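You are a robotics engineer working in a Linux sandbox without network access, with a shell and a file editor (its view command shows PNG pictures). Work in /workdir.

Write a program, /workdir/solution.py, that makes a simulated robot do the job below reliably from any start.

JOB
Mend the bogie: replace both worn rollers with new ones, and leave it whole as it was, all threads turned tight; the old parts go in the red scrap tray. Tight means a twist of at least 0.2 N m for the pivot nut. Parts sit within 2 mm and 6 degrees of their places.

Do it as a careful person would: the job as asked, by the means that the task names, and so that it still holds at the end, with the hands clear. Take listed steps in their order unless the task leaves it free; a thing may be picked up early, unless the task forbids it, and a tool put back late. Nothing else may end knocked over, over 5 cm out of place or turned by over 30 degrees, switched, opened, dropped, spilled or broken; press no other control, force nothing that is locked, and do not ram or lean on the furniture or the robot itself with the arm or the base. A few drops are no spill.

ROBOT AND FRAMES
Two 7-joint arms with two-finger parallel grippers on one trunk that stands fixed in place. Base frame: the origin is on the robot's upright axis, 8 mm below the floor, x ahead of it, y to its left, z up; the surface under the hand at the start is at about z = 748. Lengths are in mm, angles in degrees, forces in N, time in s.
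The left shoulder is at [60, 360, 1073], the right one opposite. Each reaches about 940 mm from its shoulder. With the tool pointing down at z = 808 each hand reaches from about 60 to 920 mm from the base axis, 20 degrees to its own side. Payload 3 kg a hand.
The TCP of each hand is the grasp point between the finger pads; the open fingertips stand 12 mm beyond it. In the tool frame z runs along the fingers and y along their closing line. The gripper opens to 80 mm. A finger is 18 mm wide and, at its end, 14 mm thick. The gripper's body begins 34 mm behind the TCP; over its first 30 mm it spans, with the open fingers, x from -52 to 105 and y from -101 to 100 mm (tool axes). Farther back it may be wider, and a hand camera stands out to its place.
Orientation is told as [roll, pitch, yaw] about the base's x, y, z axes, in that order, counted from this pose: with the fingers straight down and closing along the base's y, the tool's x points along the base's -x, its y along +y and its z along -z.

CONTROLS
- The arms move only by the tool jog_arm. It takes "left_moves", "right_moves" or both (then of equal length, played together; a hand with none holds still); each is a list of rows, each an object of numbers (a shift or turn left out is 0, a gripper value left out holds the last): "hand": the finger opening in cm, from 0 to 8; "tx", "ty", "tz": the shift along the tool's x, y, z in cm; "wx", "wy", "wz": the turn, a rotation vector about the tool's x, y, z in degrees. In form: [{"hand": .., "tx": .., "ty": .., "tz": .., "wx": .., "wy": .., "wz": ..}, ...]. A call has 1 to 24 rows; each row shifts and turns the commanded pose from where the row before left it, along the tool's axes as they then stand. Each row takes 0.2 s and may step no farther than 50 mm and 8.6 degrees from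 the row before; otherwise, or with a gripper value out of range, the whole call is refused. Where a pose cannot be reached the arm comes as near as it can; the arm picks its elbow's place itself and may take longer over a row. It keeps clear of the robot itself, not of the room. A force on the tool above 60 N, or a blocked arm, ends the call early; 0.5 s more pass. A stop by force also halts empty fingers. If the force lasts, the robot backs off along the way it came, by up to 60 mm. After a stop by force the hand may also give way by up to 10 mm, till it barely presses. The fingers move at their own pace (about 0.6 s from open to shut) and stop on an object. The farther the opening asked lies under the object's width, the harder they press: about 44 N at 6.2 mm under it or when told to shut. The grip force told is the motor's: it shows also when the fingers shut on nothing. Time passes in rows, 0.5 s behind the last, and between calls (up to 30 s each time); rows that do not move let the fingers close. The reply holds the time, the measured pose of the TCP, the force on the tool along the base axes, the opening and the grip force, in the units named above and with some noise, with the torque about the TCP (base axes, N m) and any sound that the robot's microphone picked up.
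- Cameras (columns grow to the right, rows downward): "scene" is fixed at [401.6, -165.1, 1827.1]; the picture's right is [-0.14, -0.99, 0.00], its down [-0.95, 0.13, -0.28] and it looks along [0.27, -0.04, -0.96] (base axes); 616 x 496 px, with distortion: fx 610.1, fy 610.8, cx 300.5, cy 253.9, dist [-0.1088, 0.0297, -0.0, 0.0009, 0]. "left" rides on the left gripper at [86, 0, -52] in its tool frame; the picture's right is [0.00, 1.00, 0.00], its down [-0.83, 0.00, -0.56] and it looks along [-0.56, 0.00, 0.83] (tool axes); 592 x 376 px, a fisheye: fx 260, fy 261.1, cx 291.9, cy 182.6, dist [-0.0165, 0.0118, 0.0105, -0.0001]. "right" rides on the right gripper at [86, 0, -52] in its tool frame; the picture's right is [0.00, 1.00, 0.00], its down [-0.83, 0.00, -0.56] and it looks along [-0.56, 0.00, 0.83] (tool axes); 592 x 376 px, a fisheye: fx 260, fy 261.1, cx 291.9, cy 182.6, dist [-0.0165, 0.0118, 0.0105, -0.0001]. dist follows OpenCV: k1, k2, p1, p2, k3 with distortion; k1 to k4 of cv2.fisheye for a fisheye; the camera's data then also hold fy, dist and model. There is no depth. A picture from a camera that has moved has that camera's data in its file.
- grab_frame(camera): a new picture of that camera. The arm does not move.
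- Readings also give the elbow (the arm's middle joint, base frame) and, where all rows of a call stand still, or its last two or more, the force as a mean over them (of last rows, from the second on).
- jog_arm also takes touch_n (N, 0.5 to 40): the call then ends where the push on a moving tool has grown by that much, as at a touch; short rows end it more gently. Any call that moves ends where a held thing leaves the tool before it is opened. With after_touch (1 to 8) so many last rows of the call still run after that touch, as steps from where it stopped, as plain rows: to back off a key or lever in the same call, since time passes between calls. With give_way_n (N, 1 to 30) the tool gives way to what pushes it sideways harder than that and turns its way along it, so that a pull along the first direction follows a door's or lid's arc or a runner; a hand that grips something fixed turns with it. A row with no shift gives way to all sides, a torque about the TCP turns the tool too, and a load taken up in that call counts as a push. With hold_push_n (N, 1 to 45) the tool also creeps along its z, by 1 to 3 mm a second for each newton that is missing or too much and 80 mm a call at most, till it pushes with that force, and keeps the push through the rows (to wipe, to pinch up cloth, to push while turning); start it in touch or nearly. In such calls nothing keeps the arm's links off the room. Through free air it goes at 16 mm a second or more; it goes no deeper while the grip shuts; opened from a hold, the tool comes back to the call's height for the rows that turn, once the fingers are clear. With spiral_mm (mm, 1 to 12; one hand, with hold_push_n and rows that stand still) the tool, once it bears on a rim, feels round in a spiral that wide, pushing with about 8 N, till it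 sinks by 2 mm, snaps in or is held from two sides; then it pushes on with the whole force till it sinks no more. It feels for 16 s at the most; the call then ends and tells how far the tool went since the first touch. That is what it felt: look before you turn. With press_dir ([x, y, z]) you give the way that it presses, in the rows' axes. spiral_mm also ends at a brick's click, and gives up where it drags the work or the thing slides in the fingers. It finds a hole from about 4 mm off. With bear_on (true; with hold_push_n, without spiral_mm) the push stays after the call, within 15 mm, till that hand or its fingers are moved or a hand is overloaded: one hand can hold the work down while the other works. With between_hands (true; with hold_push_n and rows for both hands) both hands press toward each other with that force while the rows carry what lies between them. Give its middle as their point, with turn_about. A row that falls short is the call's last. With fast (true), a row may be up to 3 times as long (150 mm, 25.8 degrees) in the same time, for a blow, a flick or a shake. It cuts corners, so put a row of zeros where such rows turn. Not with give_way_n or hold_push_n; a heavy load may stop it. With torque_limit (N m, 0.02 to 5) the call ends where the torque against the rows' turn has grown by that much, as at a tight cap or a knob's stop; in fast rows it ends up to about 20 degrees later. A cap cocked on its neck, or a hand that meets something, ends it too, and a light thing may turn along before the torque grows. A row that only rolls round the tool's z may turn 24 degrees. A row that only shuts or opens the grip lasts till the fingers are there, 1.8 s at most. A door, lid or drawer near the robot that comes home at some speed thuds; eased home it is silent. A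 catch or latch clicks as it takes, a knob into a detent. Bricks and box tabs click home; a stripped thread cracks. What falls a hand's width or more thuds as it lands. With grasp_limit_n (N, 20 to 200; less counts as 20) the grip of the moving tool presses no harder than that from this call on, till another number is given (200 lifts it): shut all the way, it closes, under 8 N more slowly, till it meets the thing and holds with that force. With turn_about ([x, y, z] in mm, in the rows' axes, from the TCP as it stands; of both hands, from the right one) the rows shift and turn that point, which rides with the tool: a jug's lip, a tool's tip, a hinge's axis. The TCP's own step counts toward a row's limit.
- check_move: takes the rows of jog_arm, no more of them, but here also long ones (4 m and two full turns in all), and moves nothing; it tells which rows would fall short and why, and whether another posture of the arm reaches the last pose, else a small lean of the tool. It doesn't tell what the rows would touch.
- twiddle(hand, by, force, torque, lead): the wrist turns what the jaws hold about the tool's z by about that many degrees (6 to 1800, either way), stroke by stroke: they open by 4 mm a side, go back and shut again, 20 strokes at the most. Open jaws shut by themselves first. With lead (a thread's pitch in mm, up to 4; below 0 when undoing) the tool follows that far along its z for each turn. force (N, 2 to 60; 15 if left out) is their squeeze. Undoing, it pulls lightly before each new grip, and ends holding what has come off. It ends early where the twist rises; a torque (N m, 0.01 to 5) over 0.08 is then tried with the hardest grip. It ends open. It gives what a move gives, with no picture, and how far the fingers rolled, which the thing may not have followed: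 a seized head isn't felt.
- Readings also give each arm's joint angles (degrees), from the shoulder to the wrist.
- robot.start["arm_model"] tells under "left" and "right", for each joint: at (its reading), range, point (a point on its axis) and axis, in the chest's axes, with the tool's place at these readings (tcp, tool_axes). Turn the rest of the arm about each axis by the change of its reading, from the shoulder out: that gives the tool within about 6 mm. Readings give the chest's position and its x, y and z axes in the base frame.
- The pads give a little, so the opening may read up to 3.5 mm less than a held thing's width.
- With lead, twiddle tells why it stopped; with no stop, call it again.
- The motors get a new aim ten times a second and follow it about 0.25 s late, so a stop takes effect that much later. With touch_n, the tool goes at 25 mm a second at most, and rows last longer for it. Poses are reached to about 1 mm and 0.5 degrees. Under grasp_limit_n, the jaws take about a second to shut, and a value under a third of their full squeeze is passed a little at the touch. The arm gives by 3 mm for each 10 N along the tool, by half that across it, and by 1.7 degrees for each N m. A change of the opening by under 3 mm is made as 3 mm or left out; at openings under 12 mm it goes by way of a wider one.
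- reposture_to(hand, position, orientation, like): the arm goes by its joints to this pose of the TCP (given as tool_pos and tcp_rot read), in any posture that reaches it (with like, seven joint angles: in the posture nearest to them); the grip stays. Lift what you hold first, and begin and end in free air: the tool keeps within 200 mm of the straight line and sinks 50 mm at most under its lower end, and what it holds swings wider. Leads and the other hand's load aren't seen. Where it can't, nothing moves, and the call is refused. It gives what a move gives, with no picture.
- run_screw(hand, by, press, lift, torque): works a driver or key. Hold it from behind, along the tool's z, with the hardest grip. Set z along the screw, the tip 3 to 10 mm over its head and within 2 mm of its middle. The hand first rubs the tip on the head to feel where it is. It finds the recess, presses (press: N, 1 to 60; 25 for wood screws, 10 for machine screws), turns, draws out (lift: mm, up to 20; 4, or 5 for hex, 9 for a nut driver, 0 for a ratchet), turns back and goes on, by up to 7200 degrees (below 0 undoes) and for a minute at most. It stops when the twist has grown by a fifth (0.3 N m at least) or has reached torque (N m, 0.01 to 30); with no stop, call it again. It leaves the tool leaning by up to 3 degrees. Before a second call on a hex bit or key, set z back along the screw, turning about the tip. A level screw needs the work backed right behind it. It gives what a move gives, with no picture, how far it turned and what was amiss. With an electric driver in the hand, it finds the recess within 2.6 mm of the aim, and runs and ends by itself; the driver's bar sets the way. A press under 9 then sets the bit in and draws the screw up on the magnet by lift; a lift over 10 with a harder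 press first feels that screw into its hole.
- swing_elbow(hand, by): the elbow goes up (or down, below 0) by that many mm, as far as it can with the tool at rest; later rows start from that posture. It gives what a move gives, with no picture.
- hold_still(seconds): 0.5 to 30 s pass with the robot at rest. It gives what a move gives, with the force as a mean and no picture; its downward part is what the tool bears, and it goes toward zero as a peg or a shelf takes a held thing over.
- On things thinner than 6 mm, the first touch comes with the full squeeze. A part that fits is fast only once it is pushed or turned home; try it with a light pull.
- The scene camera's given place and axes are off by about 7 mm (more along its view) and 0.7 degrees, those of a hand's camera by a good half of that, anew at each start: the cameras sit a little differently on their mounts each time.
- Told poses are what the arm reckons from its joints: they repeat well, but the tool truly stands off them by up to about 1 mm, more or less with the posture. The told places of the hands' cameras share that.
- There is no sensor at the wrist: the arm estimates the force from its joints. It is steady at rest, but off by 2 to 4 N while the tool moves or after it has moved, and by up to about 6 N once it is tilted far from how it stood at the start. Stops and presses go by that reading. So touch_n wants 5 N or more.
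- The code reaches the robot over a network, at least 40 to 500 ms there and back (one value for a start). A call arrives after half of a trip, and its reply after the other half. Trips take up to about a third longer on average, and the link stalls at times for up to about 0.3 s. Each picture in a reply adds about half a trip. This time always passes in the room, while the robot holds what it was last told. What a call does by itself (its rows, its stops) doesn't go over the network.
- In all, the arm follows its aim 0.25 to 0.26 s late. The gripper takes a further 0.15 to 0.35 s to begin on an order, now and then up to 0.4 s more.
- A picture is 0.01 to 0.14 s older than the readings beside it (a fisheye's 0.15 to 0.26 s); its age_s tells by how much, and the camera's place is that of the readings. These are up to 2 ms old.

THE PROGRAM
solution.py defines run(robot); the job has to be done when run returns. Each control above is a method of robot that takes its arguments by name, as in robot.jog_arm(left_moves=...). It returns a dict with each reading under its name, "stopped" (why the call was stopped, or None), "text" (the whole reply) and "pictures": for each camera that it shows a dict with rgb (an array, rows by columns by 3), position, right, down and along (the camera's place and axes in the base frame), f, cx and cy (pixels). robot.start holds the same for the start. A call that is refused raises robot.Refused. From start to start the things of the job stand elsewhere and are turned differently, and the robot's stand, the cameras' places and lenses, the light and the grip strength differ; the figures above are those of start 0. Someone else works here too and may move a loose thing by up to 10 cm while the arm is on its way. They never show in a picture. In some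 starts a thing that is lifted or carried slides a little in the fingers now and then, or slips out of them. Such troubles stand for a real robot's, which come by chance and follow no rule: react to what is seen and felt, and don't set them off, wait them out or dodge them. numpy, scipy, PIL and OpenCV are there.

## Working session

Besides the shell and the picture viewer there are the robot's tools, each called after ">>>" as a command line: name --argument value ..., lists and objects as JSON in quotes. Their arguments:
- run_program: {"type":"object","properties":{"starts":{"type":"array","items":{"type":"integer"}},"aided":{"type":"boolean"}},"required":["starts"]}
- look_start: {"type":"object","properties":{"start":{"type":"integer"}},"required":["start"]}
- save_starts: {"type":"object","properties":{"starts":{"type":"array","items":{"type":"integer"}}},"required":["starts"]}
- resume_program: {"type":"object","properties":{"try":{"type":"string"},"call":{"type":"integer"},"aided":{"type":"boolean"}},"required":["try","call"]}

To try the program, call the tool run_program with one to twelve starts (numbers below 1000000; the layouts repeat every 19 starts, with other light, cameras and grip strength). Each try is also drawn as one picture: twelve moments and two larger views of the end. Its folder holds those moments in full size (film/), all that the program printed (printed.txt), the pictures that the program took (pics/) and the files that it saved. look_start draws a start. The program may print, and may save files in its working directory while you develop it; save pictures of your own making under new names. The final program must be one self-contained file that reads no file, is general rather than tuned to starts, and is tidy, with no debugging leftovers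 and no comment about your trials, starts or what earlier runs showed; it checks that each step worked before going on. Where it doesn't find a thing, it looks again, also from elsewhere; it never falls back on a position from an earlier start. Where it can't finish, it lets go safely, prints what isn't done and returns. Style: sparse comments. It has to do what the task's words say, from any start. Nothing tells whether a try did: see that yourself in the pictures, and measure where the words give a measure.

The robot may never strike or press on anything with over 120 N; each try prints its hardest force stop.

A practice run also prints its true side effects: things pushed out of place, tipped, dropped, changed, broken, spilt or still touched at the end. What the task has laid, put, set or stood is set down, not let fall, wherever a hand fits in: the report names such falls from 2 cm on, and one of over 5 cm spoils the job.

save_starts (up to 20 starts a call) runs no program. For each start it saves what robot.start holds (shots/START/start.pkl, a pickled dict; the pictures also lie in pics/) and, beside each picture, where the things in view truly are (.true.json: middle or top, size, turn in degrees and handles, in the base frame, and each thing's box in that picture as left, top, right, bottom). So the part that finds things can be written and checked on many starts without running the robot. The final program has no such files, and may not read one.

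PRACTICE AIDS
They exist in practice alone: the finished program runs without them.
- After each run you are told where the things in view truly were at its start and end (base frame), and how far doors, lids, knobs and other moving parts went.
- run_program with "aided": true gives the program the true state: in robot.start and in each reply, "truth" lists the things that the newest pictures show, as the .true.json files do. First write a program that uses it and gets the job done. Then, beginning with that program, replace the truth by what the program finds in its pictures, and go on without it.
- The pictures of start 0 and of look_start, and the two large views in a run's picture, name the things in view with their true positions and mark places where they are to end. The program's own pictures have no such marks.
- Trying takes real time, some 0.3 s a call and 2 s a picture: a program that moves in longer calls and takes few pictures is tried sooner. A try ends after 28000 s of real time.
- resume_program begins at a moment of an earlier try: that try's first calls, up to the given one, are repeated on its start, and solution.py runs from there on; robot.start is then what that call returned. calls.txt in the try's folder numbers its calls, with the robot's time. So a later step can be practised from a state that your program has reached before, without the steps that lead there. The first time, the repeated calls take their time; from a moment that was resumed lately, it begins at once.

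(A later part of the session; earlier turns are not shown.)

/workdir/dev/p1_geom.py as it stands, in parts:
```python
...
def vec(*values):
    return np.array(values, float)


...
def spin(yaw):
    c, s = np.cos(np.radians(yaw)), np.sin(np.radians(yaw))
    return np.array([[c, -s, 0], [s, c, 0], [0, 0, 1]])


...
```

```bash
cd /workdir; sed -n 421,900p dev/p5_job.py
```

```text
            spots = [self.tray.pose @ Pose(vec(x, y, z), np.eye(3)) for x, y in grid]
            others = [other.pose for other in self.items if other is not item and other is not self.tray]
            room = [min(apart(spot, other) for other in others) for spot in spots]
            spots = [spot for spot, r in zip(spots, room) if r >= min(90, max(room))][:6:2]
            return [pose for spot in spots for pose in variants(WORN, spot)]

        def reached():
            return self.in_tray(item.pose, 25) and item.pose.p[2] < self.bench + TRAY_FLOOR + 38

        return Goal(poses, reached, watch=self.tray)

    def onto_bogie(self, item):
        def poses():
            return [pose for seat in item.seats if self.is_free(item, seat) for pose in variants(item.part, seat)]

        top = PLATE_TOP if item.part is NEW else STUD_TOP
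        entry = self.bench + top - (item.seats[0].p[2] - item.part.height / 2)
        return Goal(poses, lambda: item.seated, entry)

    # Moving parts

    def transfer(self, item, goal):
        """Brings the item to the goal, by way of the bench if one grip does not suit both places or gave trouble."""
        troubles, toll, regrip = [], 8, False
        for _ in range(24):
            stops = self.stops(item, toll)
            arm = next((arm for arm in self.arms if arm.load is item), None)
            try:
                if not arm:
                    for sought in (goal.watch, item):
                        if sought and sought.lost:
                            self.find(sought)
                    if goal.reached():
                        return
                    regrip = item.part is not WORN and lean(item.pose.R) > 5
                    arm = self.pick(item, stops if regrip else [goal] + stops)
                if arm:
                    self.put(arm, stops if regrip else [goal] + stops)
                    toll += 15
            except Trouble as trouble:
                troubles.append(str(trouble))
                regrip = True
                self.recover()
                if troubles.count(str(trouble)) > 4:
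                    break
        raise Trouble(f"the {item.part.name} could not be brought to its place ({'; '.join(set(troubles))})")

    def recover(self):
        for arm in self.arms:
            if not arm.load:
                arm.jaws(max(arm.opening, 50))
            arm.rise(self.cruise, 20)
            if arm.is_twisted():
                arm.untwist()

    def approach(self, arm, item, tool, opening):
        """Goes to just above a tool pose at the item, keeping an eye on it; returns that pose, or None if it moved."""
        arm.target, relative = tool, item.pose.inverse() @ tool
        if not item.seated:
            back = (self.cruise - tool.p[2]) / tool.R[2, 2] * (lean(tool.R) < 40)
            lookout = Pose(tool.p + tool.R[:, 2] * back, tool.R).at_height(self.cruise)
            self.travel(arm, arm.within_reach(lookout, LONGEST_STRETCH), 80)
            if not self.follow(item, arm.look()):
                return None
        self.travel(arm, above(item.pose @ relative, 55), opening or 80, within=1.9)
        if not item.seated and not self.follow(item, arm.look()):
            return None
        tool = item.pose @ relative
        arm.move(above(tool, 42), opening=opening, within=1.5)
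        return tool

    def pick(self, item, goals):
        """Takes the item and returns the arm, or None if the item has moved instead."""
        if item is self.nut and item.seated:
            return self.unscrew()
        part, item.pose = item.part, righted(item.part, item.pose)
        plan = self.best_grip(item, places_of(goals))
        if not plan:
            return self.drag(item)
        arm, grip, opening = plan
        grip = self.approach(arm, item, grip, opening)
        if not grip:
            return None
        if arm.creep(grip) and arm.pose.p[2] > grip.p[2] + 2.5:
            item.lost = not item.seated
            raise arm.mishap(f"the fingers touched something on the way to the {part.name}")
        in_sight = part is not NUT and not item.seated and lean(item.pose.R) < 5
        if in_sight and not self.follow(item, arm.look()):
            return None
        arm.jaws(0)
        width = part.height if abs(grip.R[:, 1] @ item.pose.R[:, 2]) > 0.7 else part.width
        if not 0.85 * width - 2 < arm.opening < width + 5:
            arm.jaws(opening)
            item.lost = True
            raise arm.mishap(f"the jaws did not close on the {part.name}")
        self.lift(arm, item)
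        return arm

    def drag(self, item):
        """Slides an item that cannot be gripped where it lies, with the shut fingers on top of it."""
        plan = None if item.seated else self.best_drag(item)
        if not plan:
            item.lost = True
            raise Trouble(f"no hand can get at the {item.part.name}")
        arm, press, shift = plan
        press = self.approach(arm, item, press, 0)
        if press:
            item.lost = True
            arm.jaws(0)
            if not arm.creep(press.raised(-14), touch=6):
                raise arm.mishap(f"the {item.part.name} cannot be felt")
            arm.bear_down([STILL] * 2 + arm.rows(Pose(arm.pose.p + shift, arm.pose.R), 7), 8)
            arm.rise(arm.pose.p[2] + 30, 10)

    def lift(self, arm, item):
        held = arm.pose.inverse() @ item.pose
        arm.load, arm.held, arm.span = item, Pose(held.p * [1, 0, 1], held.R), arm.opening
        height, was_seated, item.seated = self.safe_height(arm, arm.pose), item.seated, False
        arm.rise(height if was_seated else arm.pose.p[2] + 20, 10)
        arm.rise(height)

    def check_grip(self, arm):
        """Measures how far the load has slid in the jaws; returns the picture."""
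        part, tool, view = arm.load.part, arm.pose, arm.look()
        twist = float(part is PLATE)
        slides = [(0, z, 0) for z in range(-part.height // 10, part.height // 2 + 1, 2 + part.height // 15)]
        stages = [(slides, [0.3 if part is NUT else 0.7, 0.3, 4, 0.1, 0.1, twist], 0.38)]
        if part is not NUT:
            stages.append((list(product((-9, 0, 9), (0, 9), (-12, 0, 12))), [4, 0.4, 4, 0.5, 6, 3 * twist], 0.55))
        for offsets, freedom, enough in stages:
            starts = [tool @ Pose(vec(x, 0, z), turn([0, pitch, 0])) @ arm.held for x, z, pitch in [(0, 0, 0)] + offsets]
            fits = [fit(part, start, [view], freedom, tool.R, spans=(14, 10, 6, 4, 3)) for start in starts]
            scores = [agreement(part, pose, [view]) for pose in fits]
            scores[0] += 0.05
            if max(scores) > enough:
                arm.held = tool.inverse() @ fits[int(np.argmax(scores))]
                break
        return view

    def press_home(self, arm, seat, entry):
        """Pushes the load down its pin; if it stands on the pin's end, circles till it sinks."""
        if arm.load_over(seat) > 1.5:
            arm.bear_down([STILL] * 6, 14)
        if arm.load_over(seat) > 3:
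            self.check_grip(arm)
        if arm.load_over(seat) > 3:
            arm.bear_down([STILL] * 4, 12, spiral_mm=5 if arm.load_over(seat) > entry - 6 else 2)

    def put(self, arm, goals):
        item = arm.load
        effort, goal, pose = self.best_place(arm, item, arm.held, places_of(goals), slack=3)
        if effort == np.inf:
            raise Trouble(f"there is no place for the {item.part.name}")
        arm.target = pose @ arm.held.inverse()
        self.carry(arm, arm.target)
        view = self.check_grip(arm)
        if goal.watch:
            view.screens.append((arm.pose @ arm.held).place(item.part.hull))
            view.open = view.open_pixels()
            if not self.follow(goal.watch, view):
                return
        lookout = goal.entry + leeway(item.part) + 20 * bool(goal.watch)
        arm.move((pose @ arm.held.inverse()).raised(lookout), within=1.9)
        self.check_grip(arm)
        tool = pose @ arm.held.inverse()
        if not arm.is_at(tool.raised(lookout), 1.0):
            arm.move(tool.raised(lookout), within=1.0)
        touched = arm.creep(tool.raised(-8 - goal.hover))
        if goal.entry:
            self.press_home(arm, pose, goal.entry)
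        slack = 3 if goal.entry else 6 + goal.hover
        if abs(arm.load_over(pose)) > slack:
            self.check_grip(arm)
        if not touched or abs(arm.load_over(pose)) > slack:
            raise arm.mishap(f"the {item.part.name} did not come to rest where it should")
        item.pose = pose if goal.entry else Pose((arm.pose @ arm.held).p, pose.R).at_height(pose.p[2])
        item.seated, arm.load = bool(goal.entry), None
        arm.jaws(opening_for(item.part))
        arm.rise(arm.pose.p[2] + 25, 8)
        arm.rise(arm.pose.p[2] + 40)
        if goal.hover:
            item.lost = True
        elif not item.seated:
            self.follow(item, arm.look())
        elif item is not self.nut:
            item.lost = not sits_at(item.part, pose, [arm.look()])

    # The nut

    def see_nut(self):
        """Looks at the nut on the stud and returns its gap above the side plate."""
        arm, stud = self.main, self.bogie.raised(PLATE_TOP + NUT.height / 2)
        for swing in (-90, -30, -130):
            facing = bearing(stud.R[:, 0]) - 90
            self.travel(arm, Pose(stud.p + UP * 58, aim(facing + swing * arm.side)), 50, within=1.9)
            views = [arm.look()]
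            fits = [fit(NUT, Pose(stud.p + UP * gap, spin(yaw)), views, [0.3, 0.3, 3, 0, 0, 10], spans=(4, 3, 3))
                    for gap in range(0, 16, 3) for yaw in range(0, 60, 12)]
            pose = max(fits, key=lambda pose: agreement(NUT, pose, views))
            pose = fit(NUT, pose, views, [0.3, 0.3, 3, 0, 0, 10], spans=(3, 3, 3, 3))
            if agreement(NUT, pose, views) > 0.62:
                self.nut.pose = stud.at_height(max(pose.p[2], stud.p[2]))._replace(R=pose.R)
                return pose.p[2] - stud.p[2]
        self.nut.lost = True
        raise Trouble("the nut is not seen on the stud")

    def straddle_nut(self, above=1.0):
        """Sets the open jaws round the flats of the nut on the stud."""
        arm = self.main
        grip = min(grips(self.nut), key=lambda grip: abs(arm.roll(grip))).raised(above)
        arm.move(grip.raised(25), opening=44, within=1.5)
        arm.creep(grip)
        if not arm.is_at(grip, 3):
            raise Trouble("the fingers do not get round the nut")
        if apart(arm.pose, grip) > 0.6:
            arm.move(grip, within=0.8)

    def draw_nut(self):
        """Pulls lightly at the straddled nut and lifts it away if it is off its thread."""
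        arm, start = self.main, self.main.pose
        arm.jaws(0)
        if not 21 < arm.opening < 30 or arm.creep(start.raised(8), touch=10):
            arm.move(start, opening=44)
            return False
        self.nut.pose = Pose(arm.pose.p - UP * 8, spin(yaw_of(arm.pose.R) + 30 * (arm.opening > 26.5)))
        self.lift(arm, self.nut)
        return True

    def unscrew(self):
        arm = self.main
        for _ in range(6):
            gap = self.see_nut()
            self.straddle_nut()
            if gap > THREAD_LENGTH - 1.5 and self.draw_nut():
                return arm
            stopped = arm.call("twiddle", hand=arm.hand, by=-1800, force=45, lead=-2) or ""
            if "come off" in stopped and self.draw_nut():
                return arm
            if "too hard" in stopped and gap > THREAD_LENGTH / 2:
                arm.call("twiddle", hand=arm.hand, by=180, force=25, lead=2, torque=0.3)
            arm.jaws(44)
            arm.rise(arm.pose.p[2] + 30)
        raise Trouble("the nut does not come off")

    def nut_holds(self):
        """Turns the nut with the hardest grip; a tight one stays, and its corners spread the jaws."""
        arm = self.main
        self.straddle_nut(0)
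        arm.jaws(0)
        on_flats = arm.opening
        arm.jog([{"wz": 2.0}] * 10 + [STILL] * 2)
        spread = arm.opening - on_flats
        arm.jaws(44)
        arm.rise(arm.pose.p[2] + 30)
        return spread > 1.2

    def tighten(self):
        arm = self.main
        for _ in range(10):
            try:
                self.transfer(self.nut, self.onto_bogie(self.nut))
                gap = self.see_nut()
                if gap < 1.5 and self.nut_holds():
                    return
                if gap < 1.5:
                    self.see_nut()
                self.straddle_nut(2.5 if gap < 7 else 1.0)
                arm.call("twiddle", hand=arm.hand, by=1800, force=25, lead=2, torque=0.4)
                arm.jaws(44)
                arm.rise(arm.pose.p[2] + 30)
            except Trouble:
                self.recover()
        raise Trouble("the nut does not get tight")

    # The job

    def open_bogie(self):
        for item in (self.nut, self.plate):
            self.transfer(item, self.on_bench(item))

    def scrap_rollers(self):
        for item in self.worn:
            self.transfer(item, self.into_tray(item))

    def rebuild(self):
        for item in (*self.new, self.plate):
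            self.transfer(item, self.onto_bogie(item))

    def check_tray(self):
        view = self.view_of(self.tray.pose.p, self.nearest_arm(self.tray.pose.p))
        for item in (self.tray, *self.worn):
            with suppress(Trouble):
                self.follow(item, view)
        self.scrap_rollers()

    def steps(self):
        return [("find the bogie and the parts", self.survey),
                ("take off the nut and the side plate", self.open_bogie),
                ("put the worn rollers in the tray", self.scrap_rollers),
                ("fit the new rollers and the side plate", self.rebuild),
                ("fit the nut and turn it tight", self.tighten),
                ("check the scrap tray", self.check_tray)]

    def withdraw(self):
        for arm in self.arms:
            try:
                if arm.load:
                    self.put(arm, self.stops(arm.load))
                self.park(arm)
            except Trouble as trouble:
                print(f"The {arm.hand} arm could not withdraw: {trouble}")


def run(robot):
    job = Job(robot)
    steps = job.steps()
    try:
        while steps:
            steps[0][1]()
            steps.pop(0)
        print("The bogie is mended.")
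    except Trouble as trouble:
        print(f"Stopped because {trouble}. Not done: {'; '.join(name for name, _ in steps)}.")
    job.withdraw()
```

```bash
cd /workdir; cat dev/p3_vision.py; cat dev/trace.py dev/dropper.py dev/bdrop.sh dev/mkresume.py dev/find_test.py dev/ed.py
```

```text
def ramp(x, low, high):
    return np.clip((x - low) / (high - low), 0, 1)


class View:
    """A picture with its camera.

    mount is the camera's measured offset from its told place. screens are convex bodies close to it that block
    the view; solids stand on the bench and hide what is behind them.
    """

    def __init__(self, picture, mount, screens=()):
        self.lens, self.mount, self.screens = picture, mount, screens
        self.told = np.array(picture["position"], float)
        self.axes = Rotation.from_matrix(np.column_stack([picture[k] for k in ("right", "down", "along")])).as_matrix()
        self.fisheye = picture.get("model") == "fisheye"
        self.rgb = self.balanced(picture["rgb"])
        self.tones, self.solids = {}, []
        self.open = self.open_pixels()

    def open_pixels(self):
        v, u = np.indices(self.rgb.shape[:2])
        mask = ((u > 2) & (u < u.max() - 2) & (v > 2) & (v < v.max() - 2)).astype(np.uint8)
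        if self.fisheye:
            mask[np.hypot(u - self.lens["cx"], v - self.lens["cy"]) > 0.48 * u.max()] = 0
        for points in self.screens:
            outline = cv2.convexHull(np.rint(self.project(points)).astype(np.int32))
            cv2.fillConvexPoly(mask, outline, 0)
            cv2.polylines(mask, [outline], True, 0, 8)
        return mask

    @staticmethod
    def balanced(rgb):
        """Scales the colours so that the grey bench reads 100."""
        x = cv2.blur(rgb, (5, 5))[::4, ::4].reshape(-1, 3).astype(float)
        x = x[(x.min(1) > 20) & (x.max(1) < 240)]
        if len(x) < 50:
            return rgb.astype(np.float32)
        chroma = np.log(x[:, [0, 2]] / x[:, [1]])
        grey, cast = x[:, 1] > 0, vec(-0.03, -0.08)
        for radius in (0.3, 0.2, 0.12, 0.08):
            near = np.linalg.norm(chroma - cast, axis=1) < radius
            if near.sum() > 50:
                grey, cast = near, np.median(chroma[near], 0)
        white = np.exp([cast[0], 0, cast[1]]) * np.median(x[grey, 1])
        return (rgb * (100 / white)).astype(np.float32)

    def tone(self, name):
        """How much each pixel looks like the named colour, from 0 to 1."""
        if name not in self.tones:
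            r, g, b = cv2.split(cv2.GaussianBlur(self.rgb, (0, 0), 0.7))
            warmth = (r - b) / (r + b + 10)
            hue = (g - b) / np.maximum(r - b, 1)
            light = np.log(r + g + b + 30)

            def standing_out():
                coarse = np.clip((light - 3.4) * 60, 0, 255).astype(np.uint8)
                return ramp(np.abs(light - 3.4 - cv2.medianBlur(coarse, 81) / 60), 0.03, 0.3)

            def plain():
                smooth = cv2.medianBlur(light, 5)
                even = cv2.morphologyEx(smooth, cv2.MORPH_GRADIENT, np.ones((5, 5))) < 0.2
                tint = cv2.blur(np.dstack([warmth, (2 * g - r - b) / (2 * g + r + b + 20)]), (5, 5))
                return even & (np.abs(tint).max(2) < 0.08) & (np.abs(smooth - np.log(330)) < 0.7)

            makers = {
                "bench": plain,
                "blue": lambda: ramp(-warmth, 0, 0.35) * ramp((b - g) / (b + g + 10), -0.08, -0.01),
                "orange": lambda: ramp(warmth, 0.1, 0.65) * ramp(hue, 0.08, 0.24) * ramp(-hue, -0.7, -0.52),
                "brown": lambda: ramp(warmth, 0.05, 0.25) * ramp(hue, 0.12, 0.26) * ramp(-r, -110, -80),
                "red": lambda: ramp(warmth, 0.08, 0.35) * ramp(-hue, -0.4, -0.25),
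                "steel": lambda: standing_out() * ramp(-np.abs(warmth), -0.35, -0.2),
                "shade": lambda: np.dstack([2.5 * light, 2.5 * warmth]),
            }
            self.tones[name] = makers[name]().astype(np.float32)
        return self.tones[name]

    def frame(self, mount=None):
        mount = self.mount if mount is None else mount
        return Pose(self.told + self.axes @ mount[:3], self.axes @ turn(mount[3:]))

    def project(self, points, mount=None):
        eye, axes = self.frame(mount)
        c = (points - eye) @ axes
        k = self.lens["dist"]
        r = np.hypot(c[..., 0], c[..., 1]) + 1e-9
        if self.fisheye:
            a = np.minimum(np.arctan2(r, c[..., 2]), 1.6)
            bent = a * np.polyval([k[3], k[2], k[1], k[0], 1], a * a)
        else:
            a = np.minimum(r / np.maximum(c[..., 2], 1e-6), 1.2)
            bent = a * np.polyval([k[4], k[1], k[0], 1], a * a)
        return np.stack([self.lens["cx"] + self.lens["f"] * bent * c[..., 0] / r,
                         self.lens["cy"] + self.lens["fy"] * bent * c[..., 1] / r], -1)

    def sample(self, image, uv, how=cv2.INTER_LINEAR):
        flat = uv.reshape(-1, uv.shape[-2], 2).astype(np.float32)
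        values = cv2.remap(image, flat, None, how, borderMode=cv2.BORDER_REPLICATE)
        return values.reshape(uv.shape[:-1] + image.shape[2:])

    def shows(self, uv):
        return self.sample(self.open, uv, cv2.INTER_NEAREST) > 0

    def unhidden(self, points):
        flat = points.reshape(-1, 3)
        clear = np.ones(len(flat), bool)
        if self.solids:
            rays = self.told - flat
            steps = flat + np.arange(6, 200, 9)[:, None, None] * rays / np.linalg.norm(rays, axis=1, keepdims=True)
            low = steps[..., 2] < max(s[-1] for s in self.solids)
            clear[np.nonzero(low)[1][inside(steps[low], self.solids, 2.5)]] = False
        return clear.reshape(points.shape[:-1])


def spaced(loop, gauge, count):
    """Points spread along a closed line, evenly as measured on gauge, and the points just after them."""
    loop, gauge = np.vstack([loop, loop[:1]]), np.vstack([gauge, gauge[:1]])
    length = np.append(0, np.cumsum(np.linalg.norm(np.diff(gauge, axis=0), axis=1)))
    return [np.column_stack([np.interp((np.arange(count) + shift) * length[-1] / count, length, c) for c in loop.T])
            for shift in (0.5, 0.6)]


def contour(part, pose, view, count=100):
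    """Points of the part's visible edges (part frame) and their normals in the picture, out of the material."""
    eye = pose.inverse().place(view.frame().p)
    rays = part.hull - eye
    ahead = -eye / norm(eye)
    flat = (rays @ np.linalg.svd(ahead[None])[2][1:].T) / np.maximum(rays @ ahead, 1)[:, None]
    order = cv2.convexHull((flat * 1000).astype(np.float32), returnPoints=False)[:, 0]
    loops = [(*spaced(part.hull[order], flat[order], count), 1)]
    if abs(eye[2]) > part.height / 2 + 0.25 * norm(eye):
        for rim in part.rims:
            rim = rim + UP * np.sign(eye[2]) * part.height / 2
            loops.append((*spaced(rim, rim, int(count * norm(np.ptp(rim, axis=0)) / (3 * part.width)) + 12), -1))
    points, normals = [], []
    for here, onward, sign in loops:
        a, b = view.project(pose.place(here)), view.project(pose.place(onward))
        n = (b - a)[:, ::-1] * [1, -1]
        n /= np.linalg.norm(n, axis=1, keepdims=True) + 1e-12
        points.append(here)
        normals.append(n * sign * np.sign(np.sum(n * (a - a.mean(0)))))
    return np.vstack(points), np.vstack(normals)


def find_edges(part, pose, view, span):
    """Seeks the part's edge within span px of each contour point; also counts the points that are in sight."""
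    points, normals = contour(part, pose, view)
    uv = view.project(pose.place(points))
    offsets = np.arange(-span - 3, span + 3.01, 0.5)
    line = uv[:, None] + offsets[:, None] * normals[:, None]
    side = normals[:, None, ::-1] * [1, -1]
    shiny = part.tone == "steel"
    image = view.tone("shade" if shiny else part.tone)
    profile = np.mean([view.sample(image, line + k * side) for k in (-1.2, 0, 1.2)], 0)
    s = np.arange(-3, 3.01, 0.5)
    kernel = -s * np.exp(-s * s / 3.5)
    step = cv2.filter2D(profile, -1, kernel[None] / kernel[:6].sum())[:, 6:-6]
    if shiny:
        step = np.linalg.norm(step, axis=2)
        step = step / (0.6 + step)
    offsets = offsets[6:-6]
    best = np.argmax(step * (1 - 0.4 * (offsets / span) ** 2), 1).clip(1, len(offsets) - 2)
    before, peak, after = (step[np.arange(len(best)), best + k] for k in (-1, 0, 1))
    shift = offsets[best] + 0.5 * np.clip((before - after) / np.minimum(2 * (before - 2 * peak + after), -1e-6), -1, 1)
    shown = view.shows(uv) & view.unhidden(pose.place(points))
    found = shown & (peak > 0.2) & (np.abs(shift) < span - 0.4)
    return points[found], normals[found], (uv + shift[:, None] * normals)[found], shown.sum()


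def agreement(part, pose, views, least=40):
    """Share of the part's contour that meets an edge in the pictures; at least so many points are counted."""
    hits = total = 0
    for view in views:
        within = 1 + min(part.width, 56) / 80 * view.lens["f"] / norm(view.told - pose.p)
        points, normals, edges, count = find_edges(part, pose, view, within + 2)
        hits += np.sum(np.abs(np.sum((view.project(pose.place(points)) - edges) * normals, 1)) < within)
        total += count
    return hits / max(total, least)


def fit(part, pose, views, freedom, axes=np.eye(3), spans=(8, 5, 3, 3), calibrate=False):
    """Fits the part's contour to the pictures. freedom: likely shifts (mm) and turns (degrees) about axes.

    With calibrate, the mount of the one camera that took them is measured as well.
    """
    spread = np.concatenate([np.maximum(freedom, 1e-3), vec(2.5, 2.5, 6, 0.35, 0.35, 0.35)])[:12 if calibrate else 6]
    x = np.concatenate([np.zeros(6), views[0].mount])[:len(spread)]

    def placed(x):
        return Pose(pose.p + axes @ x[:3], turn(axes @ x[3:6]) @ pose.R)

    def misses(x, edges):
        guess, mount = placed(x), x[6:] if calibrate else None
        return np.concatenate([np.sum((view.project(guess.place(points), mount) - seen) * normals, 1)
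                               for view, (points, normals, seen, _) in zip(views, edges)])

    for span in spans:
        edges = [find_edges(part, placed(x), view, span) for view in views]
        r = misses(x, edges)
        J = np.column_stack([(misses(x + d, edges) - r) / 0.01 for d in 0.01 * np.eye(len(x))])
        change = np.zeros(len(x))
        for scale in (span / 2, span / 4, span / 6, span / 6):
            weight = 0.5 / (1 + ((r + J @ change) / scale) ** 2)
            change = -np.linalg.solve((J.T * weight) @ J + np.diag(spread ** -2.0),
                                      (J.T * weight) @ r + x / spread ** 2)
        x = x + change
        if calibrate:
            views[0].mount[:] = x[6:]
            for view in views:
                view.open = view.open_pixels()
    return placed(x)


def contrast(part, pose, views, shifts=np.zeros((1, 3))):
    """How much more of the part's colour lies just inside its outline than just outside, for each shift."""
    total = count = 0
    for view in views:
        points, normals = contour(part._replace(rims=()), pose, view, 48)
        uv = view.project(pose.place(points) + shifts[:, None])
        reach = normals * max(2, min(part.width / 9, 6) * view.lens["f"] / norm(view.told - pose.p))
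        within, without = (view.sample(view.tone(part.tone), uv + k * reach) for k in (-1, 1))
        shown = view.shows(uv) & view.unhidden(pose.place(points))
        total, count = total + np.sum((within - without) * shown, 1), count + shown.sum(1)
    return total / np.maximum(count, 30)


def sits_at(part, seat, views):
    pose = fit(part, seat, views, sliding(part, seat, 1, 3))
    coloured = part is NUT or contrast(part, pose, views)[0] > 0.28
    return coloured and norm(pose.p - seat.p) < 3.5 and agreement(part, pose, views) > 0.5


def blobs(part, views, area, z):
    """Places at the height z where the pictures show much of the part's colour, the plainest first."""
    xs, ys = (np.arange(centre - half, centre + half, part.width / 8) for centre, half in zip(*area))
    points = np.stack([*np.meshgrid(xs, ys, indexing="ij"), np.full((len(xs), len(ys)), z)], -1)
    total = count = 0
    for view in views:
        uv = view.project(points)
        shown = view.shows(uv) & view.unhidden(points)
        total, count = total + view.sample(view.tone(part.tone), uv) * shown, count + shown
    mean = (total / np.maximum(count, 1)).astype(np.float32)
    heat = cv2.GaussianBlur(mean, (0, 0), 3) - 0.8 * cv2.GaussianBlur(mean, (0, 0), 9)
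    peaks = (heat == cv2.dilate(heat, np.ones((7, 7)))) & (heat > 0.05)
    return points[peaks][np.argsort(-heat[peaks])]


Match = namedtuple("Match", "merit agreement contrast pose")


def search(part, views, ways, area, possible=np.any, loose_z=0.0):
    """Matches of the part lying in one of the given ways, the best first; three views also show it lying askew."""
    size = size_of(part)
    shifts = lattice((-size / 2, size / 2), (-size / 2, size / 2), (0, 0), step=size / 12)
    seeds = blobs(part, views, area, np.median([way.p[2] for way in ways]))
    found = []
    for seed in [seed for seed in seeds if possible(seed)][:6]:
        guesses = [Pose(vec(seed[0], seed[1], way.p[2]), way.R) for way in ways]
        scores = np.array([contrast(part, guess, views, shifts) for guess in guesses])
        options = []
        for k in [k for k in np.argsort(-scores.max(1))[:3] if scores[k].max() > 0.15]:
            pose = Pose(guesses[k].p + shifts[scores[k].argmax()], guesses[k].R)
            askew = sliding(part, pose, 10, 10) if part is NUT else [10] * 6
            for freedom, weight in [(sliding(part, pose, 10, loose_z), 1)] + [(askew, 0.8)] * (len(views) > 2):
                pose = fit(part, pose, views, freedom, spans=(8, 8, 5, 3, 3))
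                agreed, score = agreement(part, pose, views, 30 + 35 * len(views)), contrast(part, pose, views)[0]
                options.append(Match(weight * agreed * score, agreed, score, pose))
        found += sorted(options, key=lambda match: -match.merit)[:1]
    return sorted(found, key=lambda match: -match.merit)


class BenchMap:
    """Tells how far a point is from the bench's edge and from things that are not part of the job."""
    STEP = 5.0
    CORNER = vec(250, -800)

    def __init__(self, views, z, solids, middle):
        xs, ys = (self.CORNER[k] + self.STEP * np.arange(n) for k, n in enumerate((200, 320)))
        points = np.stack([*np.meshgrid(xs, ys, indexing="ij"), np.full((len(xs), len(ys)), z)], -1)
        bare = gaps(points.reshape(-1, 3), solids).min(1).reshape(points.shape[:2]) < 30
        for view in views:
            uv = view.project(points)
            seen = view.shows(uv) & (view.sample(view.tone("bench"), uv) > 0.5)
            patches = ndimage.label(ndimage.binary_opening(seen, np.ones((5, 5))))[0]
            bare |= np.isin(patches, patches[(patches > 0) & (points[..., 0] < middle[0])])
        patches = ndimage.label(ndimage.binary_opening(bare, np.ones((5, 5))))[0]
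        bench = patches == patches[self.cell(middle)]
        holes = ndimage.label(~bench)[0]
        bench |= (np.bincount(holes.ravel()) * self.STEP ** 2 < 2500)[holes]
        self.distance = self.STEP * (ndimage.distance_transform_edt(bench) - ndimage.distance_transform_edt(~bench))
        self.surface = self.STEP * ndimage.distance_transform_edt(self.distance > -130) > 130

    def cell(self, points):
        index = np.clip(np.rint((points[..., :2] - self.CORNER) / self.STEP).astype(int), 0, [199, 319])
        return index[..., 0], index[..., 1]

    def room(self, points):
        return self.distance[self.cell(points)]

    def holds(self, point):
        return self.surface[self.cell(point)]




# ---- development tracing (not part of the final program)
import pickle as _pk, traceback as _tb, time as _time
_LOG=[]; _TXT=open('trace.txt','w'); _S={'n':0,'truth':{},'t':0,'views':0}
def _say(*a):
    print(*a,file=_TXT); _TXT.flush()
def _f(v,d=1): return '['+' '.join('%.*f'%(d,x) for x in v)+']'
def _P(p): return '%s y%.1f l%.1f'%(_f(p.p),bearing(p.R[:,0]),lean(p.R))
class _Proxy:
    def __init__(s,r): s.r=r; s.start=r.start; s.Refused=r.Refused
    def __getattr__(s,name):
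        def f(**k):
            o=getattr(s.r,name)(**k); _S['n']+=1
            _LOG.append((name,k,{a:b for a,b in o.items() if a not in('scene','left','right')}))
            if name=='grab_frame':
                _S['views']+=1; tr=o.get('truth') or []
                _S['truth']=tr
                _say('%d   pic#%d %s'%(_S['n'],_S['views']-1,k['camera']),'; '.join('%s %s y%.0f t%.0f'%(t['name'],_f(t['centre'],0),t['yaw'],t['tilt']) for t in tr if 'centre' in t and _S.get((t['name'],tuple(t['centre'])))is None))
                for t in tr:
                    if 'centre' in t: _S[(t['name'],tuple(t['centre']))]=1
            elif 'left_tool_pos' in o:
                h=k.get('hand') or ('left' if 'left_moves' in k else 'right'); _S['t']=o['t']
                _say('%d   %s t%.0f %s %s %s w%.1f F%s q%s %s %s'%(_S['n'],name,o['t'],h[0],_f(o[h+'_tool_pos']),_f(o[h+'_tcp_rot']),o[h+'_gripper_width'],_f(o[h+'_force'],0),_f(o[h+'_joint angles'],0),
                     {a:b for a,b in k.items() if not a.endswith('moves') and a not in('hand','press_dir')} or '',('STOP '+o['stopped'].replace('stopped in row','r').replace(' (right hand)','').replace(' (left hand)','').replace('the force on the tool changed by as much as was asked','touch').split('; the commanded')[0][:150] if o['stopped'] else '')+(' SOUND %s'%[(a,b) for a,b in o.items() if 'sound' in a or 'hear' in a or 'micro' in a] if any('sound' in a or 'hear' in a or 'micro' in a for a in o) else '')+(' rolled %s'%o['fingers rolled'] if 'fingers rolled' in o else '')))
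            return o
        return f
def _err(part,pose):
    nm={'scrap tray':'red steel tray'}.get(part.name,part.name); c=[t for t in _S['truth'] if t['name']==nm and 'centre' in t]
    if not c: return ''
    t=min(c,key=lambda t:norm(pose.p-t['centre']))
    return 'ERR %s dy%.1f tilt%.0f'%(_f(pose.p-t['centre']),wrap(bearing(pose.R[:,0])-t['yaw'],60 if part is NUT else 180) if part.name in('pivot nut','side plate','scrap tray') else 0,t['tilt'])
def _wrap(cls,name,after=None):
    g=getattr(cls,name)
    def f(self,*a,**k):
        if after is None: _say('>>',name,' '.join(x.part.name for x in a if isinstance(x,Item)))
        try: r=g(self,*a,**k)
        except Trouble as e:
            if not getattr(e,'told',0): e.told=1; _say('!! TROUBLE in',name,':',e); _S['tr']=_S.get('tr',0)+1; 'slipped out' not in str(e)[:32] and _S['tr']<12 and print('t%.0f TROUBLE'%_S['t'],name,str(e)[:110])
            raise
        if after: _say('--',name,after(self,r,*a,**k))
        return r
    setattr(cls,name,f)
_ag=agreement
_LAST={}
_look=Arm.look
def _l(self):
    v=_look(self); _LAST['v']=v; return v
Arm.look=_l
for _n in ('drag','survey','transfer','pick','put','find','comb_bench','unscrew','tighten','recover','withdraw'): _wrap(Job,_n)
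def _q(part,pose,views): return '%s ag%.2f co%.2f %s'%(_P(pose),_ag(part,pose,views),contrast(part,pose,views)[0],_err(part,pose))
_wrap(Job,'follow',lambda s,r,i,v:'%s %s %s'%(i.part.name,r,_q(i.part,i.pose,[v])))
_wrap(Job,'recognise',lambda s,r,i,v,*a:'%s %s seated=%s %s'%(i.part.name,r,i.seated,_q(i.part,i.pose,v)))
_sa=sits_at
def sits_at(p,seat,v):
    r=_sa(p,seat,v); _say('-- sits_at %s %s %s'%(p.name,r,_q(p,fit(p,seat,v,[1,1,3,0,0,3]),v))); return r
_wrap(Job,'check_grip',lambda s,r,a:'held %s %s | %s'%(_f(a.held.p),_f(rotvec(a.held.R)),_q(a.load.part,a.pose@a.held,[r])))
_wrap(Job,'see_nut',lambda s,r:'gap %.1f %s'%(r,_q(NUT,s.nut.pose,[_LAST['v']])))
_wrap(Job,'nut_holds',lambda s,r:str(r))
_wrap(Job,'measure_bogie',lambda s,r,p:'%s mounts %s %s'%(r and _q(PLATE,s.bogie.raised(104),r[:5]),_f(s.arms[0].mount,2),_f(s.arms[1].mount,2))+(' helper ag %.2f'%_ag(PLATE,s.bogie.raised(104),r[5:]) if r else ''))
_wrap(Job,'best_grip',lambda s,r,i,p:r and '%s %s yaw %.0f tilt %.0f'%(r[0].hand,_f(r[1].p),yaw_of(r[1].R),lean(r[1].R)))
_wrap(Job,'best_drag',lambda s,r,i:r and '%s %s yaw %.0f tilt %.0f by %s'%(r[0].hand,_f(r[1].p),yaw_of(r[1].R),lean(r[1].R),_f(r[2],0)))
_run=run; _init=Job.__init__
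def _i(self,r): _init(self,r); _S['job']=self
Job.__init__=_i
def run(robot):
    try: _run(_Proxy(robot))
    except Exception: _say(_tb.format_exc()); raise
    finally:
        j=_S['job']; _pk.dump(_LOG,open('log.pkl','wb'))
        _pk.dump(dict(mounts={a.hand:a.mount for a in j.arms},bogie=j.bogie and tuple(j.bogie)),open('state.pkl','wb'))

# ---- development: forced drops
_rng=np.random.default_rng(); _D={'n':0}
_jog=Arm.jog
def _dj(self,rows,**o):
    j=_S['job']
    if self.load and not o and len(rows)>2 and _D['n']<DROPS_MAX:
        t=self.pose; P=[t@self.held]
        for r in rows:
            t=t@Pose(vec(*(10*r.get(k,0) for k in('tx','ty','tz'))),turn([r.get(k,0) for k in('wx','wy','wz')])); P.append(t@self.held)
        def w(k):
            q=j.bogie.inverse().place(P[k+2].p)
            return BOOST if apart(P[0],P[-1])>60 and abs(q[0])<120 and abs(q[1])<80 and apart(P[k+2],P[-1])>10 else 1
        ks=[k for k in range(min(len(rows)-1,21)) if _rng.random()<w(k)*DROP_P.get(self.load.part.name[:3],0)]
        if ks:
            k=ks[0]; rows=[dict(r) for r in rows[:k+2]]; rows[k]['hand']=min(8,self.opening/10+1.0); _D['n']+=1
            self.call('jog_arm',**{self.hand+'_moves':rows})
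            s='## DROP %s %s'%(self.load.part.name,_f(j.bogie.inverse().place((self.pose@self.held).p),0)); _say(s)
            return _jog(self,[{'hand':0}])
    return _jog(self,rows,**o)
Arm.jog=_dj
_cb=Job.comb_bench
def _comb(self,item):
    if any(k[0]==item.part.name and k[1][2]<300 for k in _S if isinstance(k,tuple)): raise KeyError
    return _cb(self,item)
Job.comb_bench=_comb
_run2=run
def run(robot):
    try: _run2(robot)
    except KeyError: print('ON THE FLOOR')
cd /workdir; sh dev/build.sh; echo "DROPS_MAX=$1; DROP_P=dict(piv=$2,sid=$3,wor=$4,new=$5); BOOST=${6:-1}" >> solution.py; cat dev/dropper.py >> solution.py
# usage: mkresume.py RUN CALL FIRST_STEP LAST_STEP  (appends to solution.py)
import sys; sys.path.insert(0,'dev')
from find_test import *
import zlib,base64
run='runs/'+sys.argv[1]; j,ps,M=job_of(run); L=pickle.load(open(run+'/log.pkl','rb'))[:int(sys.argv[2])]
for n,k,o in L:
    if n!='grab_frame': continue
    for name in {i.part.name for i in j.items}:
        T=[t for t in o['truth'] if t['name']==name and 'centre' in t]; I=[i for i in j.items if i.part.name==name]
        while T:
            t,i=min(product(T,I),key=lambda x:norm(x[1].pose.p-x[0]['centre'])); T.remove(t); I.remove(i)
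            i.pose=Pose(vec(*t['centre']),spin(t['yaw'])); s=[s for s in i.seats if apart(s,i.pose)<4 and abs(s.p[2]-i.pose.p[2])<(14 if i.part is NUT else 3)]
            i.seated=bool(s); i.lost=not s and (3<t['tilt']<177 or i.pose.p[2]>j.bench+40)
            if s: i.pose=s[0]
st=dict(bogie=tuple(j.bogie),M=M,map=j.map.__dict__,items=[(i.part.name,tuple(i.pose),[tuple(s) for s in i.seats],i.seated,i.lost) for i in j.items])
open('solution.py','a').write('''
import zlib,base64
def _survey(j):
    st=_pk.loads(zlib.decompress(base64.b64decode(%r)))
    j.bogie=Pose(*st['bogie']); j.bench=j.bogie.p[2]; j.map=BenchMap.__new__(BenchMap); j.map.__dict__=st['map']
    j.main=min(j.arms,key=lambda a:norm(a.shoulder-j.bogie.p))
    for a in j.arms: a.mount[:]=st['M'][a.hand]
    for nm,p,seats,seated,lost in st['items']:
        i=Item({q.name:q for q in (PLATE,NUT,NEW,WORN,TRAY)}[nm],Pose(*p),[Pose(*s) for s in seats],seated); i.lost=lost; j.items.append(i)
    j.plate,j.nut=j.items[:2]; j.worn=j.items[2:4]; j.tray=j.items[4]; j.new=j.items[5:]
    j.recover()
Job.survey=_survey; _steps=Job.steps; Job.steps=lambda j:_steps(j)[:1]+_steps(j)[%s:%s+1]
_run3=run
def run(robot):
    robot.start.update(robot.hold_still(seconds=0.5)); robot.start.setdefault('chest position',[0,0,1073]); _run3(robot)
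'''%(base64.b64encode(zlib.compress(pickle.dumps(st))),sys.argv[3],sys.argv[4]))
import sys; sys.path.insert(0,'dev')
from lib import *
import lib,re
class R: pass
def job_of(run):
    ps=pics(run); st=pickle.load(open(run+'/state.pkl','rb')); M=st['mounts']; M['scene']=np.zeros(6)
    r=R(); r.start=pickle.load(open('shots/0/start.pkl','rb')); j=Job(r); j.bogie=Pose(*st['bogie']); j.bench=j.bogie.p[2]
    j.main=min(j.arms,key=lambda a:norm(a.shoulder-j.bogie.p))
    V=[mkview(p,M) for p in ps[:9]]; j.take_stock(V[:2]+V[4:9]+V[2:4]); return j,ps,M
if __name__=='__main__':
  out=[]
  for run in sorted(glob.glob('runs/017_*'))[int(sys.argv[1])::2]:
    j,ps,M=job_of(run)
    for n in sorted(int(re.findall(r'items(\d+)',f)[0]) for f in glob.glob(run+'/items*.pkl')):
        L=pickle.load(open(run+'/items%d.pkl'%n,'rb'))
        for i,(nm,pose,lost,seated,me) in zip(j.items,L):
            i.pose=Pose(*pose); i.lost=lost; i.seated=seated
            if me: item=i
        if len(sys.argv)>2 and sys.argv[2] not in item.part.name: continue
        V=[mkview(p,M) for p in ps[n-4:n-1]]; spot=item.pose; t0=time.time()
        ok=j.recognise(item,V,(spot.p[:2],(250,250))); dt=time.time()-t0
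        c=[t for p in ps[n-1:n-5:-1] for t in p[2] if t['name']==item.part.name and all(o is item or o.lost or o.part is not item.part or norm(o.pose.p-t['centre'])>12 for o in j.items)]
        t=c[0] if c else None
        s='%s #%d %s d%s'%(run[14:],n,item.part.name[:4],t and '%.0f'%norm((spot.p-t['centre'])[:2]))
        if ok: s+=' %s err %s lean %.0f/%s z%.0f ag%.2f co%.2f'%('SEAT' if item.seated else '',t and (item.pose.p-t['centre']).round(0).astype(int),lean(item.pose.R),t and min(t['tilt'],180-t['tilt']),item.pose.p[2]-j.bench,agreement(item.part,item.pose,V,135),contrast(item.part,item.pose,V)[0])
        else: s+=' NONE'
        print(s,'%.0fs'%dt,flush=True)
        if ok: out.append((run,n,[(tuple(i.pose),i.lost,i.seated,i is item) for i in j.items]))
  if len(sys.argv)<3: pickle.dump(out,open('dev/found%s.pkl'%sys.argv[1],'wb'))
def sub(f,a,b):
    f='/workdir/dev/'+f; s=open(f).read(); assert s.count(a)==1,(f,a,s.count(a)); open(f,'w').write(s.replace(a,b))
def between(f,a,b,new):
    f='/workdir/dev/'+f; s=open(f).read(); i=s.index(a); j=s.index(b,i) if b else len(s); open(f,'w').write(s[:i]+new+s[j:])
```

```bash
cd /workdir; ls runs | tail -15; ls runs/023_start30; tail -30 runs/023_start30/printed.txt | cut -c1-260; tail -5 runs/023_start30/calls.txt | cut -c1-300
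```

```text
021_start25
021_start27
022_start0
023_start13
023_start14
023_start16
023_start17
023_start18
023_start19
023_start22
023_start24
023_start26
023_start28
023_start29
023_start30
calls.txt
film
film.png
pics
printed.txt
solution.py
trace.txt
60 255.3 s jog_arm
61 255.6 s grab_frame
62 257.9 s jog_arm
63 259.9 s jog_arm
64 260.3 s grab_frame
```

```bash
cd /workdir; cat runs/023_start30/printed.txt; tail -32 runs/023_start30/trace.txt | cut -c1-260
```

```text
42   jog_arm t150 r [760.8 -115.7 892.2] [0.2 0.3 42.8] w44.5 F[-2 0 -2] q[14 47 8 75 -7 59 -20]  
43   jog_arm t153 r [760.6 -116.2 865.9] [-0.2 -0.3 42.8] w44.5 F[-2 -1 -2] q[14 48 8 77 -7 55 -20] {'touch_n': 7} 
44   twiddle t218 r [760.3 -115.9 876.1] [-0.6 -0.3 -127.5] w24.4 F[1 2 -2] q[-7 55 38 74 -34 63 -198] {'by': -1800, 'force': 45, 'lead': -2} STOP it has come off its thread and is still held rolled -910.0
45   jog_arm t219 r [760.3 -115.9 876.1] [-0.6 -0.3 -127.5] w24.4 F[1 2 -2] q[-7 55 38 74 -34 63 -198]  
46   jog_arm t220 r [759.9 -116.0 884.5] [-0.6 -0.3 -127.5] w24.4 F[1 2 -2] q[-7 54 38 74 -34 64 -198] {'touch_n': 10} 
47   jog_arm t221 r [760.2 -116.0 889.9] [-0.6 -0.3 -127.5] w24.4 F[1 1 -2] q[-7 54 38 74 -34 64 -198]  
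>> put 
48   jog_arm t225 r [705.3 -157.1 890.3] [-0.7 -0.3 163.0] w34.4 F[1 -0 -1] q[-8 38 30 96 -22 51 -133]   SOUND [('heard', 'thud')]
## DROP pivot nut [-45 52 148]
49   jog_arm t226 r [705.3 -157.1 890.2] [-0.7 -0.3 163.0] w0.0 F[0 -0 -1] q[-8 38 30 96 -22 51 -133]  
!! TROUBLE in put : the pivot nut slipped out
>> recover 
50   jog_arm t228 l [480.5 399.7 1079.6] [0.1 0.1 0.1] w80.1 F[-1 -0 -1] q[-11 -22 5 140 2 62 -7]  
51   jog_arm t229 r [705.3 -157.2 890.2] [-0.7 -0.3 163.0] w50.1 F[1 -1 -2] q[-8 38 30 96 -22 51 -133]  
52   jog_arm t231 r [705.9 -156.8 934.1] [-0.7 -0.3 163.0] w50.1 F[1 0 -1] q[-9 34 31 96 -20 56 -134]  
>> find pivot nut
53   jog_arm t234 r [709.9 -194.2 944.9] [0.1 -10.0 97.2] w80.1 F[-0 -2 -1] q[-8 30 24 98 -2 52 -84]  
54   pic#11 right pivot nut [706 -156 752] y-76 t0
55   jog_arm t238 r [669.3 -167.5 944.6] [-0.1 -9.9 17.7] w80.1 F[-1 1 -0] q[11 20 7 114 -4 36 3]  
56   pic#12 right 
57   jog_arm t242 r [688.5 -124.9 944.9] [0.1 -9.8 -62.7] w80.1 F[-1 0 -1] q[30 29 -9 98 -7 53 89]  
58   pic#13 right 
-- sits_at pivot nut False [762.3 -116.6 865.0] y86.8 l0.0 ag0.41 co0.09 ERR [56.3 39.4 113.0] dy-17.2 tilt0
-- recognise pivot nut False seated=False [705.3 -157.0 882.2] y163.0 l0.1 ag0.20 co0.01 ERR [-0.7 -1.0 130.2] dy-1.0 tilt0
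>> comb_bench pivot nut
59   jog_arm t253 r [480.8 -400.0 1079.5] [0.2 -0.1 0.3] w80.1 F[-2 1 -1] q[14 -23 -18 140 -8 62 1]  
60   jog_arm t255 l [559.3 260.0 1109.8] [0.0 -14.9 -15.2] w80.1 F[-0 -1 -1] q[-2 -16 12 134 6 47 -8]  
61   pic#14 left 
62   jog_arm t258 l [479.6 399.8 1080.7] [-0.3 -0.1 0.4] w80.1 F[0 -1 -0] q[-10 -22 4 141 2 62 -7]  
63   jog_arm t260 r [560.3 -259.5 1109.8] [-0.2 -14.7 14.9] w80.1 F[-1 -1 -3] q[23 -16 -12 134 -3 47 -1]  
64   pic#15 right 
-- sits_at pivot nut False [762.2 -116.1 856.8] y86.2 l0.0 ag0.48 co0.12 ERR [56.2 39.9 104.8] dy-17.8 tilt0
```

```bash
cd /workdir; grep measure_bogie runs/023_start30/trace.txt; cat dev/lib.py; ls runs/023_start30/pics | tail; ls -la runs/023_start30/ runs/023_start29 runs/023_start28
```

```text
-- measure_bogie [760.3 -115.9 838.6] y86.1 l0.0 ag0.93 co0.64 ERR [0.3 0.1 -0.4] dy0.1 tilt0 mounts [-0.02 -1.07 -3.12 -0.21 0.60 0.15] [-1.31 0.26 4.64 -0.44 0.34 0.23] helper ag 0.94
import glob
for f in sorted(glob.glob('/workdir/dev/p[0-9]_*.py'))+['/workdir/dev/util.py']: exec(compile(open(f).read(),f,'exec'))
069_right.json
069_right.png
071_right.json
071_right.png
074_right.json
074_right.png
078_left.json
078_left.png
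081_right.json
081_right.png
runs/023_start28:
total 37916
drwxr-xr-x   4 agent agent     4096 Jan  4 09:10 .
drwxr-xr-x 114 agent agent     4096 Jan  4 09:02 ..
-rw-r--r--   1 agent agent     4421 Jan  1  1970 calls.txt
drwxr-xr-x   2 agent agent     4096 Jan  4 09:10 film
-rw-r--r--   1 agent agent  1256100 Jan  1  1970 film.png
-rw-r--r--   1 agent agent 37428409 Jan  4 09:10 log.pkl
drwxr-xr-x   2 agent agent     4096 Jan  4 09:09 pics
-rw-r--r--   1 agent agent      626 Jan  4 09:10 printed.txt
-rw-r--r--   1 agent agent    73460 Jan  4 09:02 solution.py
-rw-r--r--   1 agent agent      474 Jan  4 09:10 state.pkl
-rw-r--r--   1 agent agent    26363 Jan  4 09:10 trace.txt

runs/023_start29:
total 57952
drwxr-xr-x   4 agent agent     4096 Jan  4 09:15 .
drwxr-xr-x 114 agent agent     4096 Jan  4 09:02 ..
-rw-r--r--   1 agent agent     7607 Jan  1  1970 calls.txt
drwxr-xr-x   2 agent agent     4096 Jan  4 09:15 film
-rw-r--r--   1 agent agent  1260130 Jan  1  1970 film.png
-rw-r--r--   1 agent agent 57914064 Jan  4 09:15 log.pkl
drwxr-xr-x   2 agent agent    12288 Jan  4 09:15 pics
-rw-r--r--   1 agent agent       21 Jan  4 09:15 printed.txt
-rw-r--r--   1 agent agent    73460 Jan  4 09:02 solution.py
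-rw-r--r--   1 agent agent      474 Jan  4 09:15 state.pkl
-rw-r--r--   1 agent agent    43813 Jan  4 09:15 trace.txt

runs/023_start30/:
total 1460
drwxr-xr-x   4 agent agent    4096 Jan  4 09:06 .
drwxr-xr-x 114 agent agent    4096 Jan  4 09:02 ..
-rw-r--r--   1 agent agent    1215 Jan  1  1970 calls.txt
drwxr-xr-x   2 agent agent    4096 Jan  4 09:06 film
-rw-r--r--   1 agent agent 1388637 Jan  1  1970 film.png
drwxr-xr-x   2 agent agent    4096 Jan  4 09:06 pics
-rw-r--r--   1 agent agent       0 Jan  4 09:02 printed.txt
-rw-r--r--   1 agent agent   73460 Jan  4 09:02 solution.py
-rw-r--r--   1 agent agent    7012 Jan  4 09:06 trace.txt
```

```bash
cd /workdir; free -m; cat /sys/fs/cgroup/memory.max /sys/fs/cgroup/memory.events 2>/dev/null
python3 - <<'E'
import pickle,numpy as np,sys
sys.path.insert(0,'dev')
from lib import *
pickle.dump(dict(mounts={'left':vec(-0.02,-1.07,-3.12,-0.21,0.60,0.15),'right':vec(-1.31,0.26,4.64,-0.44,0.34,0.23)},bogie=(vec(760.3,-115.9,838.6-104),spin(86.1))),open('runs/023_start30/state.pkl','wb'))
E
cat dev/util.py; ls runs/023_start30/pics | head -50 | tr '\n' ' '
```

```text
               total        used        free      shared  buff/cache   available
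Mem:            3984         327        3470          13         412        3656
Swap:              0           0           0
import pickle,json,glob,time
def draw(view,items,sc=2,mask=False):
    im=np.ascontiguousarray(view.lens['rgb'][:,:,::-1]).copy()
    im=np.clip(im*(120/np.median(im)),0,255).astype(np.uint8)
    if mask: im[view.open==0]=im[view.open==0]//2+np.array([60,0,60],np.uint8)
    im=cv2.resize(im,None,fx=sc,fy=sc,interpolation=cv2.INTER_CUBIC)
    for part,pose in items:
        P,n=contour(part,pose,view); uv=(view.project(pose.place(P))+0.5)*sc-0.5
        for u in uv: cv2.circle(im,tuple(int(round(x)) for x in u),1 if sc>1 else 0,(0,255,0),-1)
    return im
def crop(im,view,p,w,h,sc=2):
    u,v=(view.project(p)*sc).astype(int); u=np.clip(u,w//2,im.shape[1]-w//2); v=np.clip(v,h//2,im.shape[0]-h//2)
    return im[v-h//2:v+h//2,u-w//2:u+w//2].copy()
def label(im,t):
    cv2.putText(im,t,(3,14),0,0.5,(0,0,0),3); cv2.putText(im,t,(3,14),0,0.5,(0,255,255),1); return im
def sheet(ims,cols,path='v/a.png'):
    ims=list(ims)
    while len(ims)%cols: ims.append(ims[0]*0)
    cv2.imwrite(path,np.vstack([np.hstack(ims[k:k+cols]) for k in range(0,len(ims),cols)]))
def pics(run):
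    L=pickle.load(open(run+'/log.pkl','rb')); out=[]; last=None
    for n,k,o in L:
        if n=='grab_frame': out.append((k['camera'],o['pictures'][k['camera']],o.get('truth'),last))
        elif 'left_tool_pos' in o: last=o
    return out
def truths(ps,name):
    T={}
    for p in ps:
        for t in p[2]:
            if t['name']==name: T[tuple(t.get('centre',t.get('top')))]=t
    return list(T.values())
def tool(last,h): return Pose(np.array(last[h+'_tool_pos']),Rotation.from_euler('xyz',last[h+'_tcp_rot'],degrees=True).as_matrix()@FINGERS_DOWN)
def mkview(p,M):
    if p[0]=='scene': return View(p[1],M[p[0]])
    t=tool(p[3],p[0])
    return View(p[1],M[p[0]],[t.place(lattice(*box,step=200)) for box in HAND_BAR+finger_boxes(p[3][p[0]+'_gripper_width'])])
np.set_printoptions(precision=2,suppress=True,linewidth=200)
000_left.json 000_left.png 000_right.json 000_right.png 000_scene.json 000_scene.png 003_left.json 003_left.png 007_right.json 007_right.png 013_left.json 013_left.png 016_left.json 016_left.png 022_right.json 022_right.png 025_right.json 025_right.png 027_right.json 027_right.png 030_right.json 030_right.png 032_right.json 032_right.png 042_right.json 042_right.png 054_right.json 054_right.png 069_right.json 069_right.png 071_right.json 071_right.png 074_right.json 074_right.png 078_left.json 078_left.png 081_right.json 081_right.png 
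```

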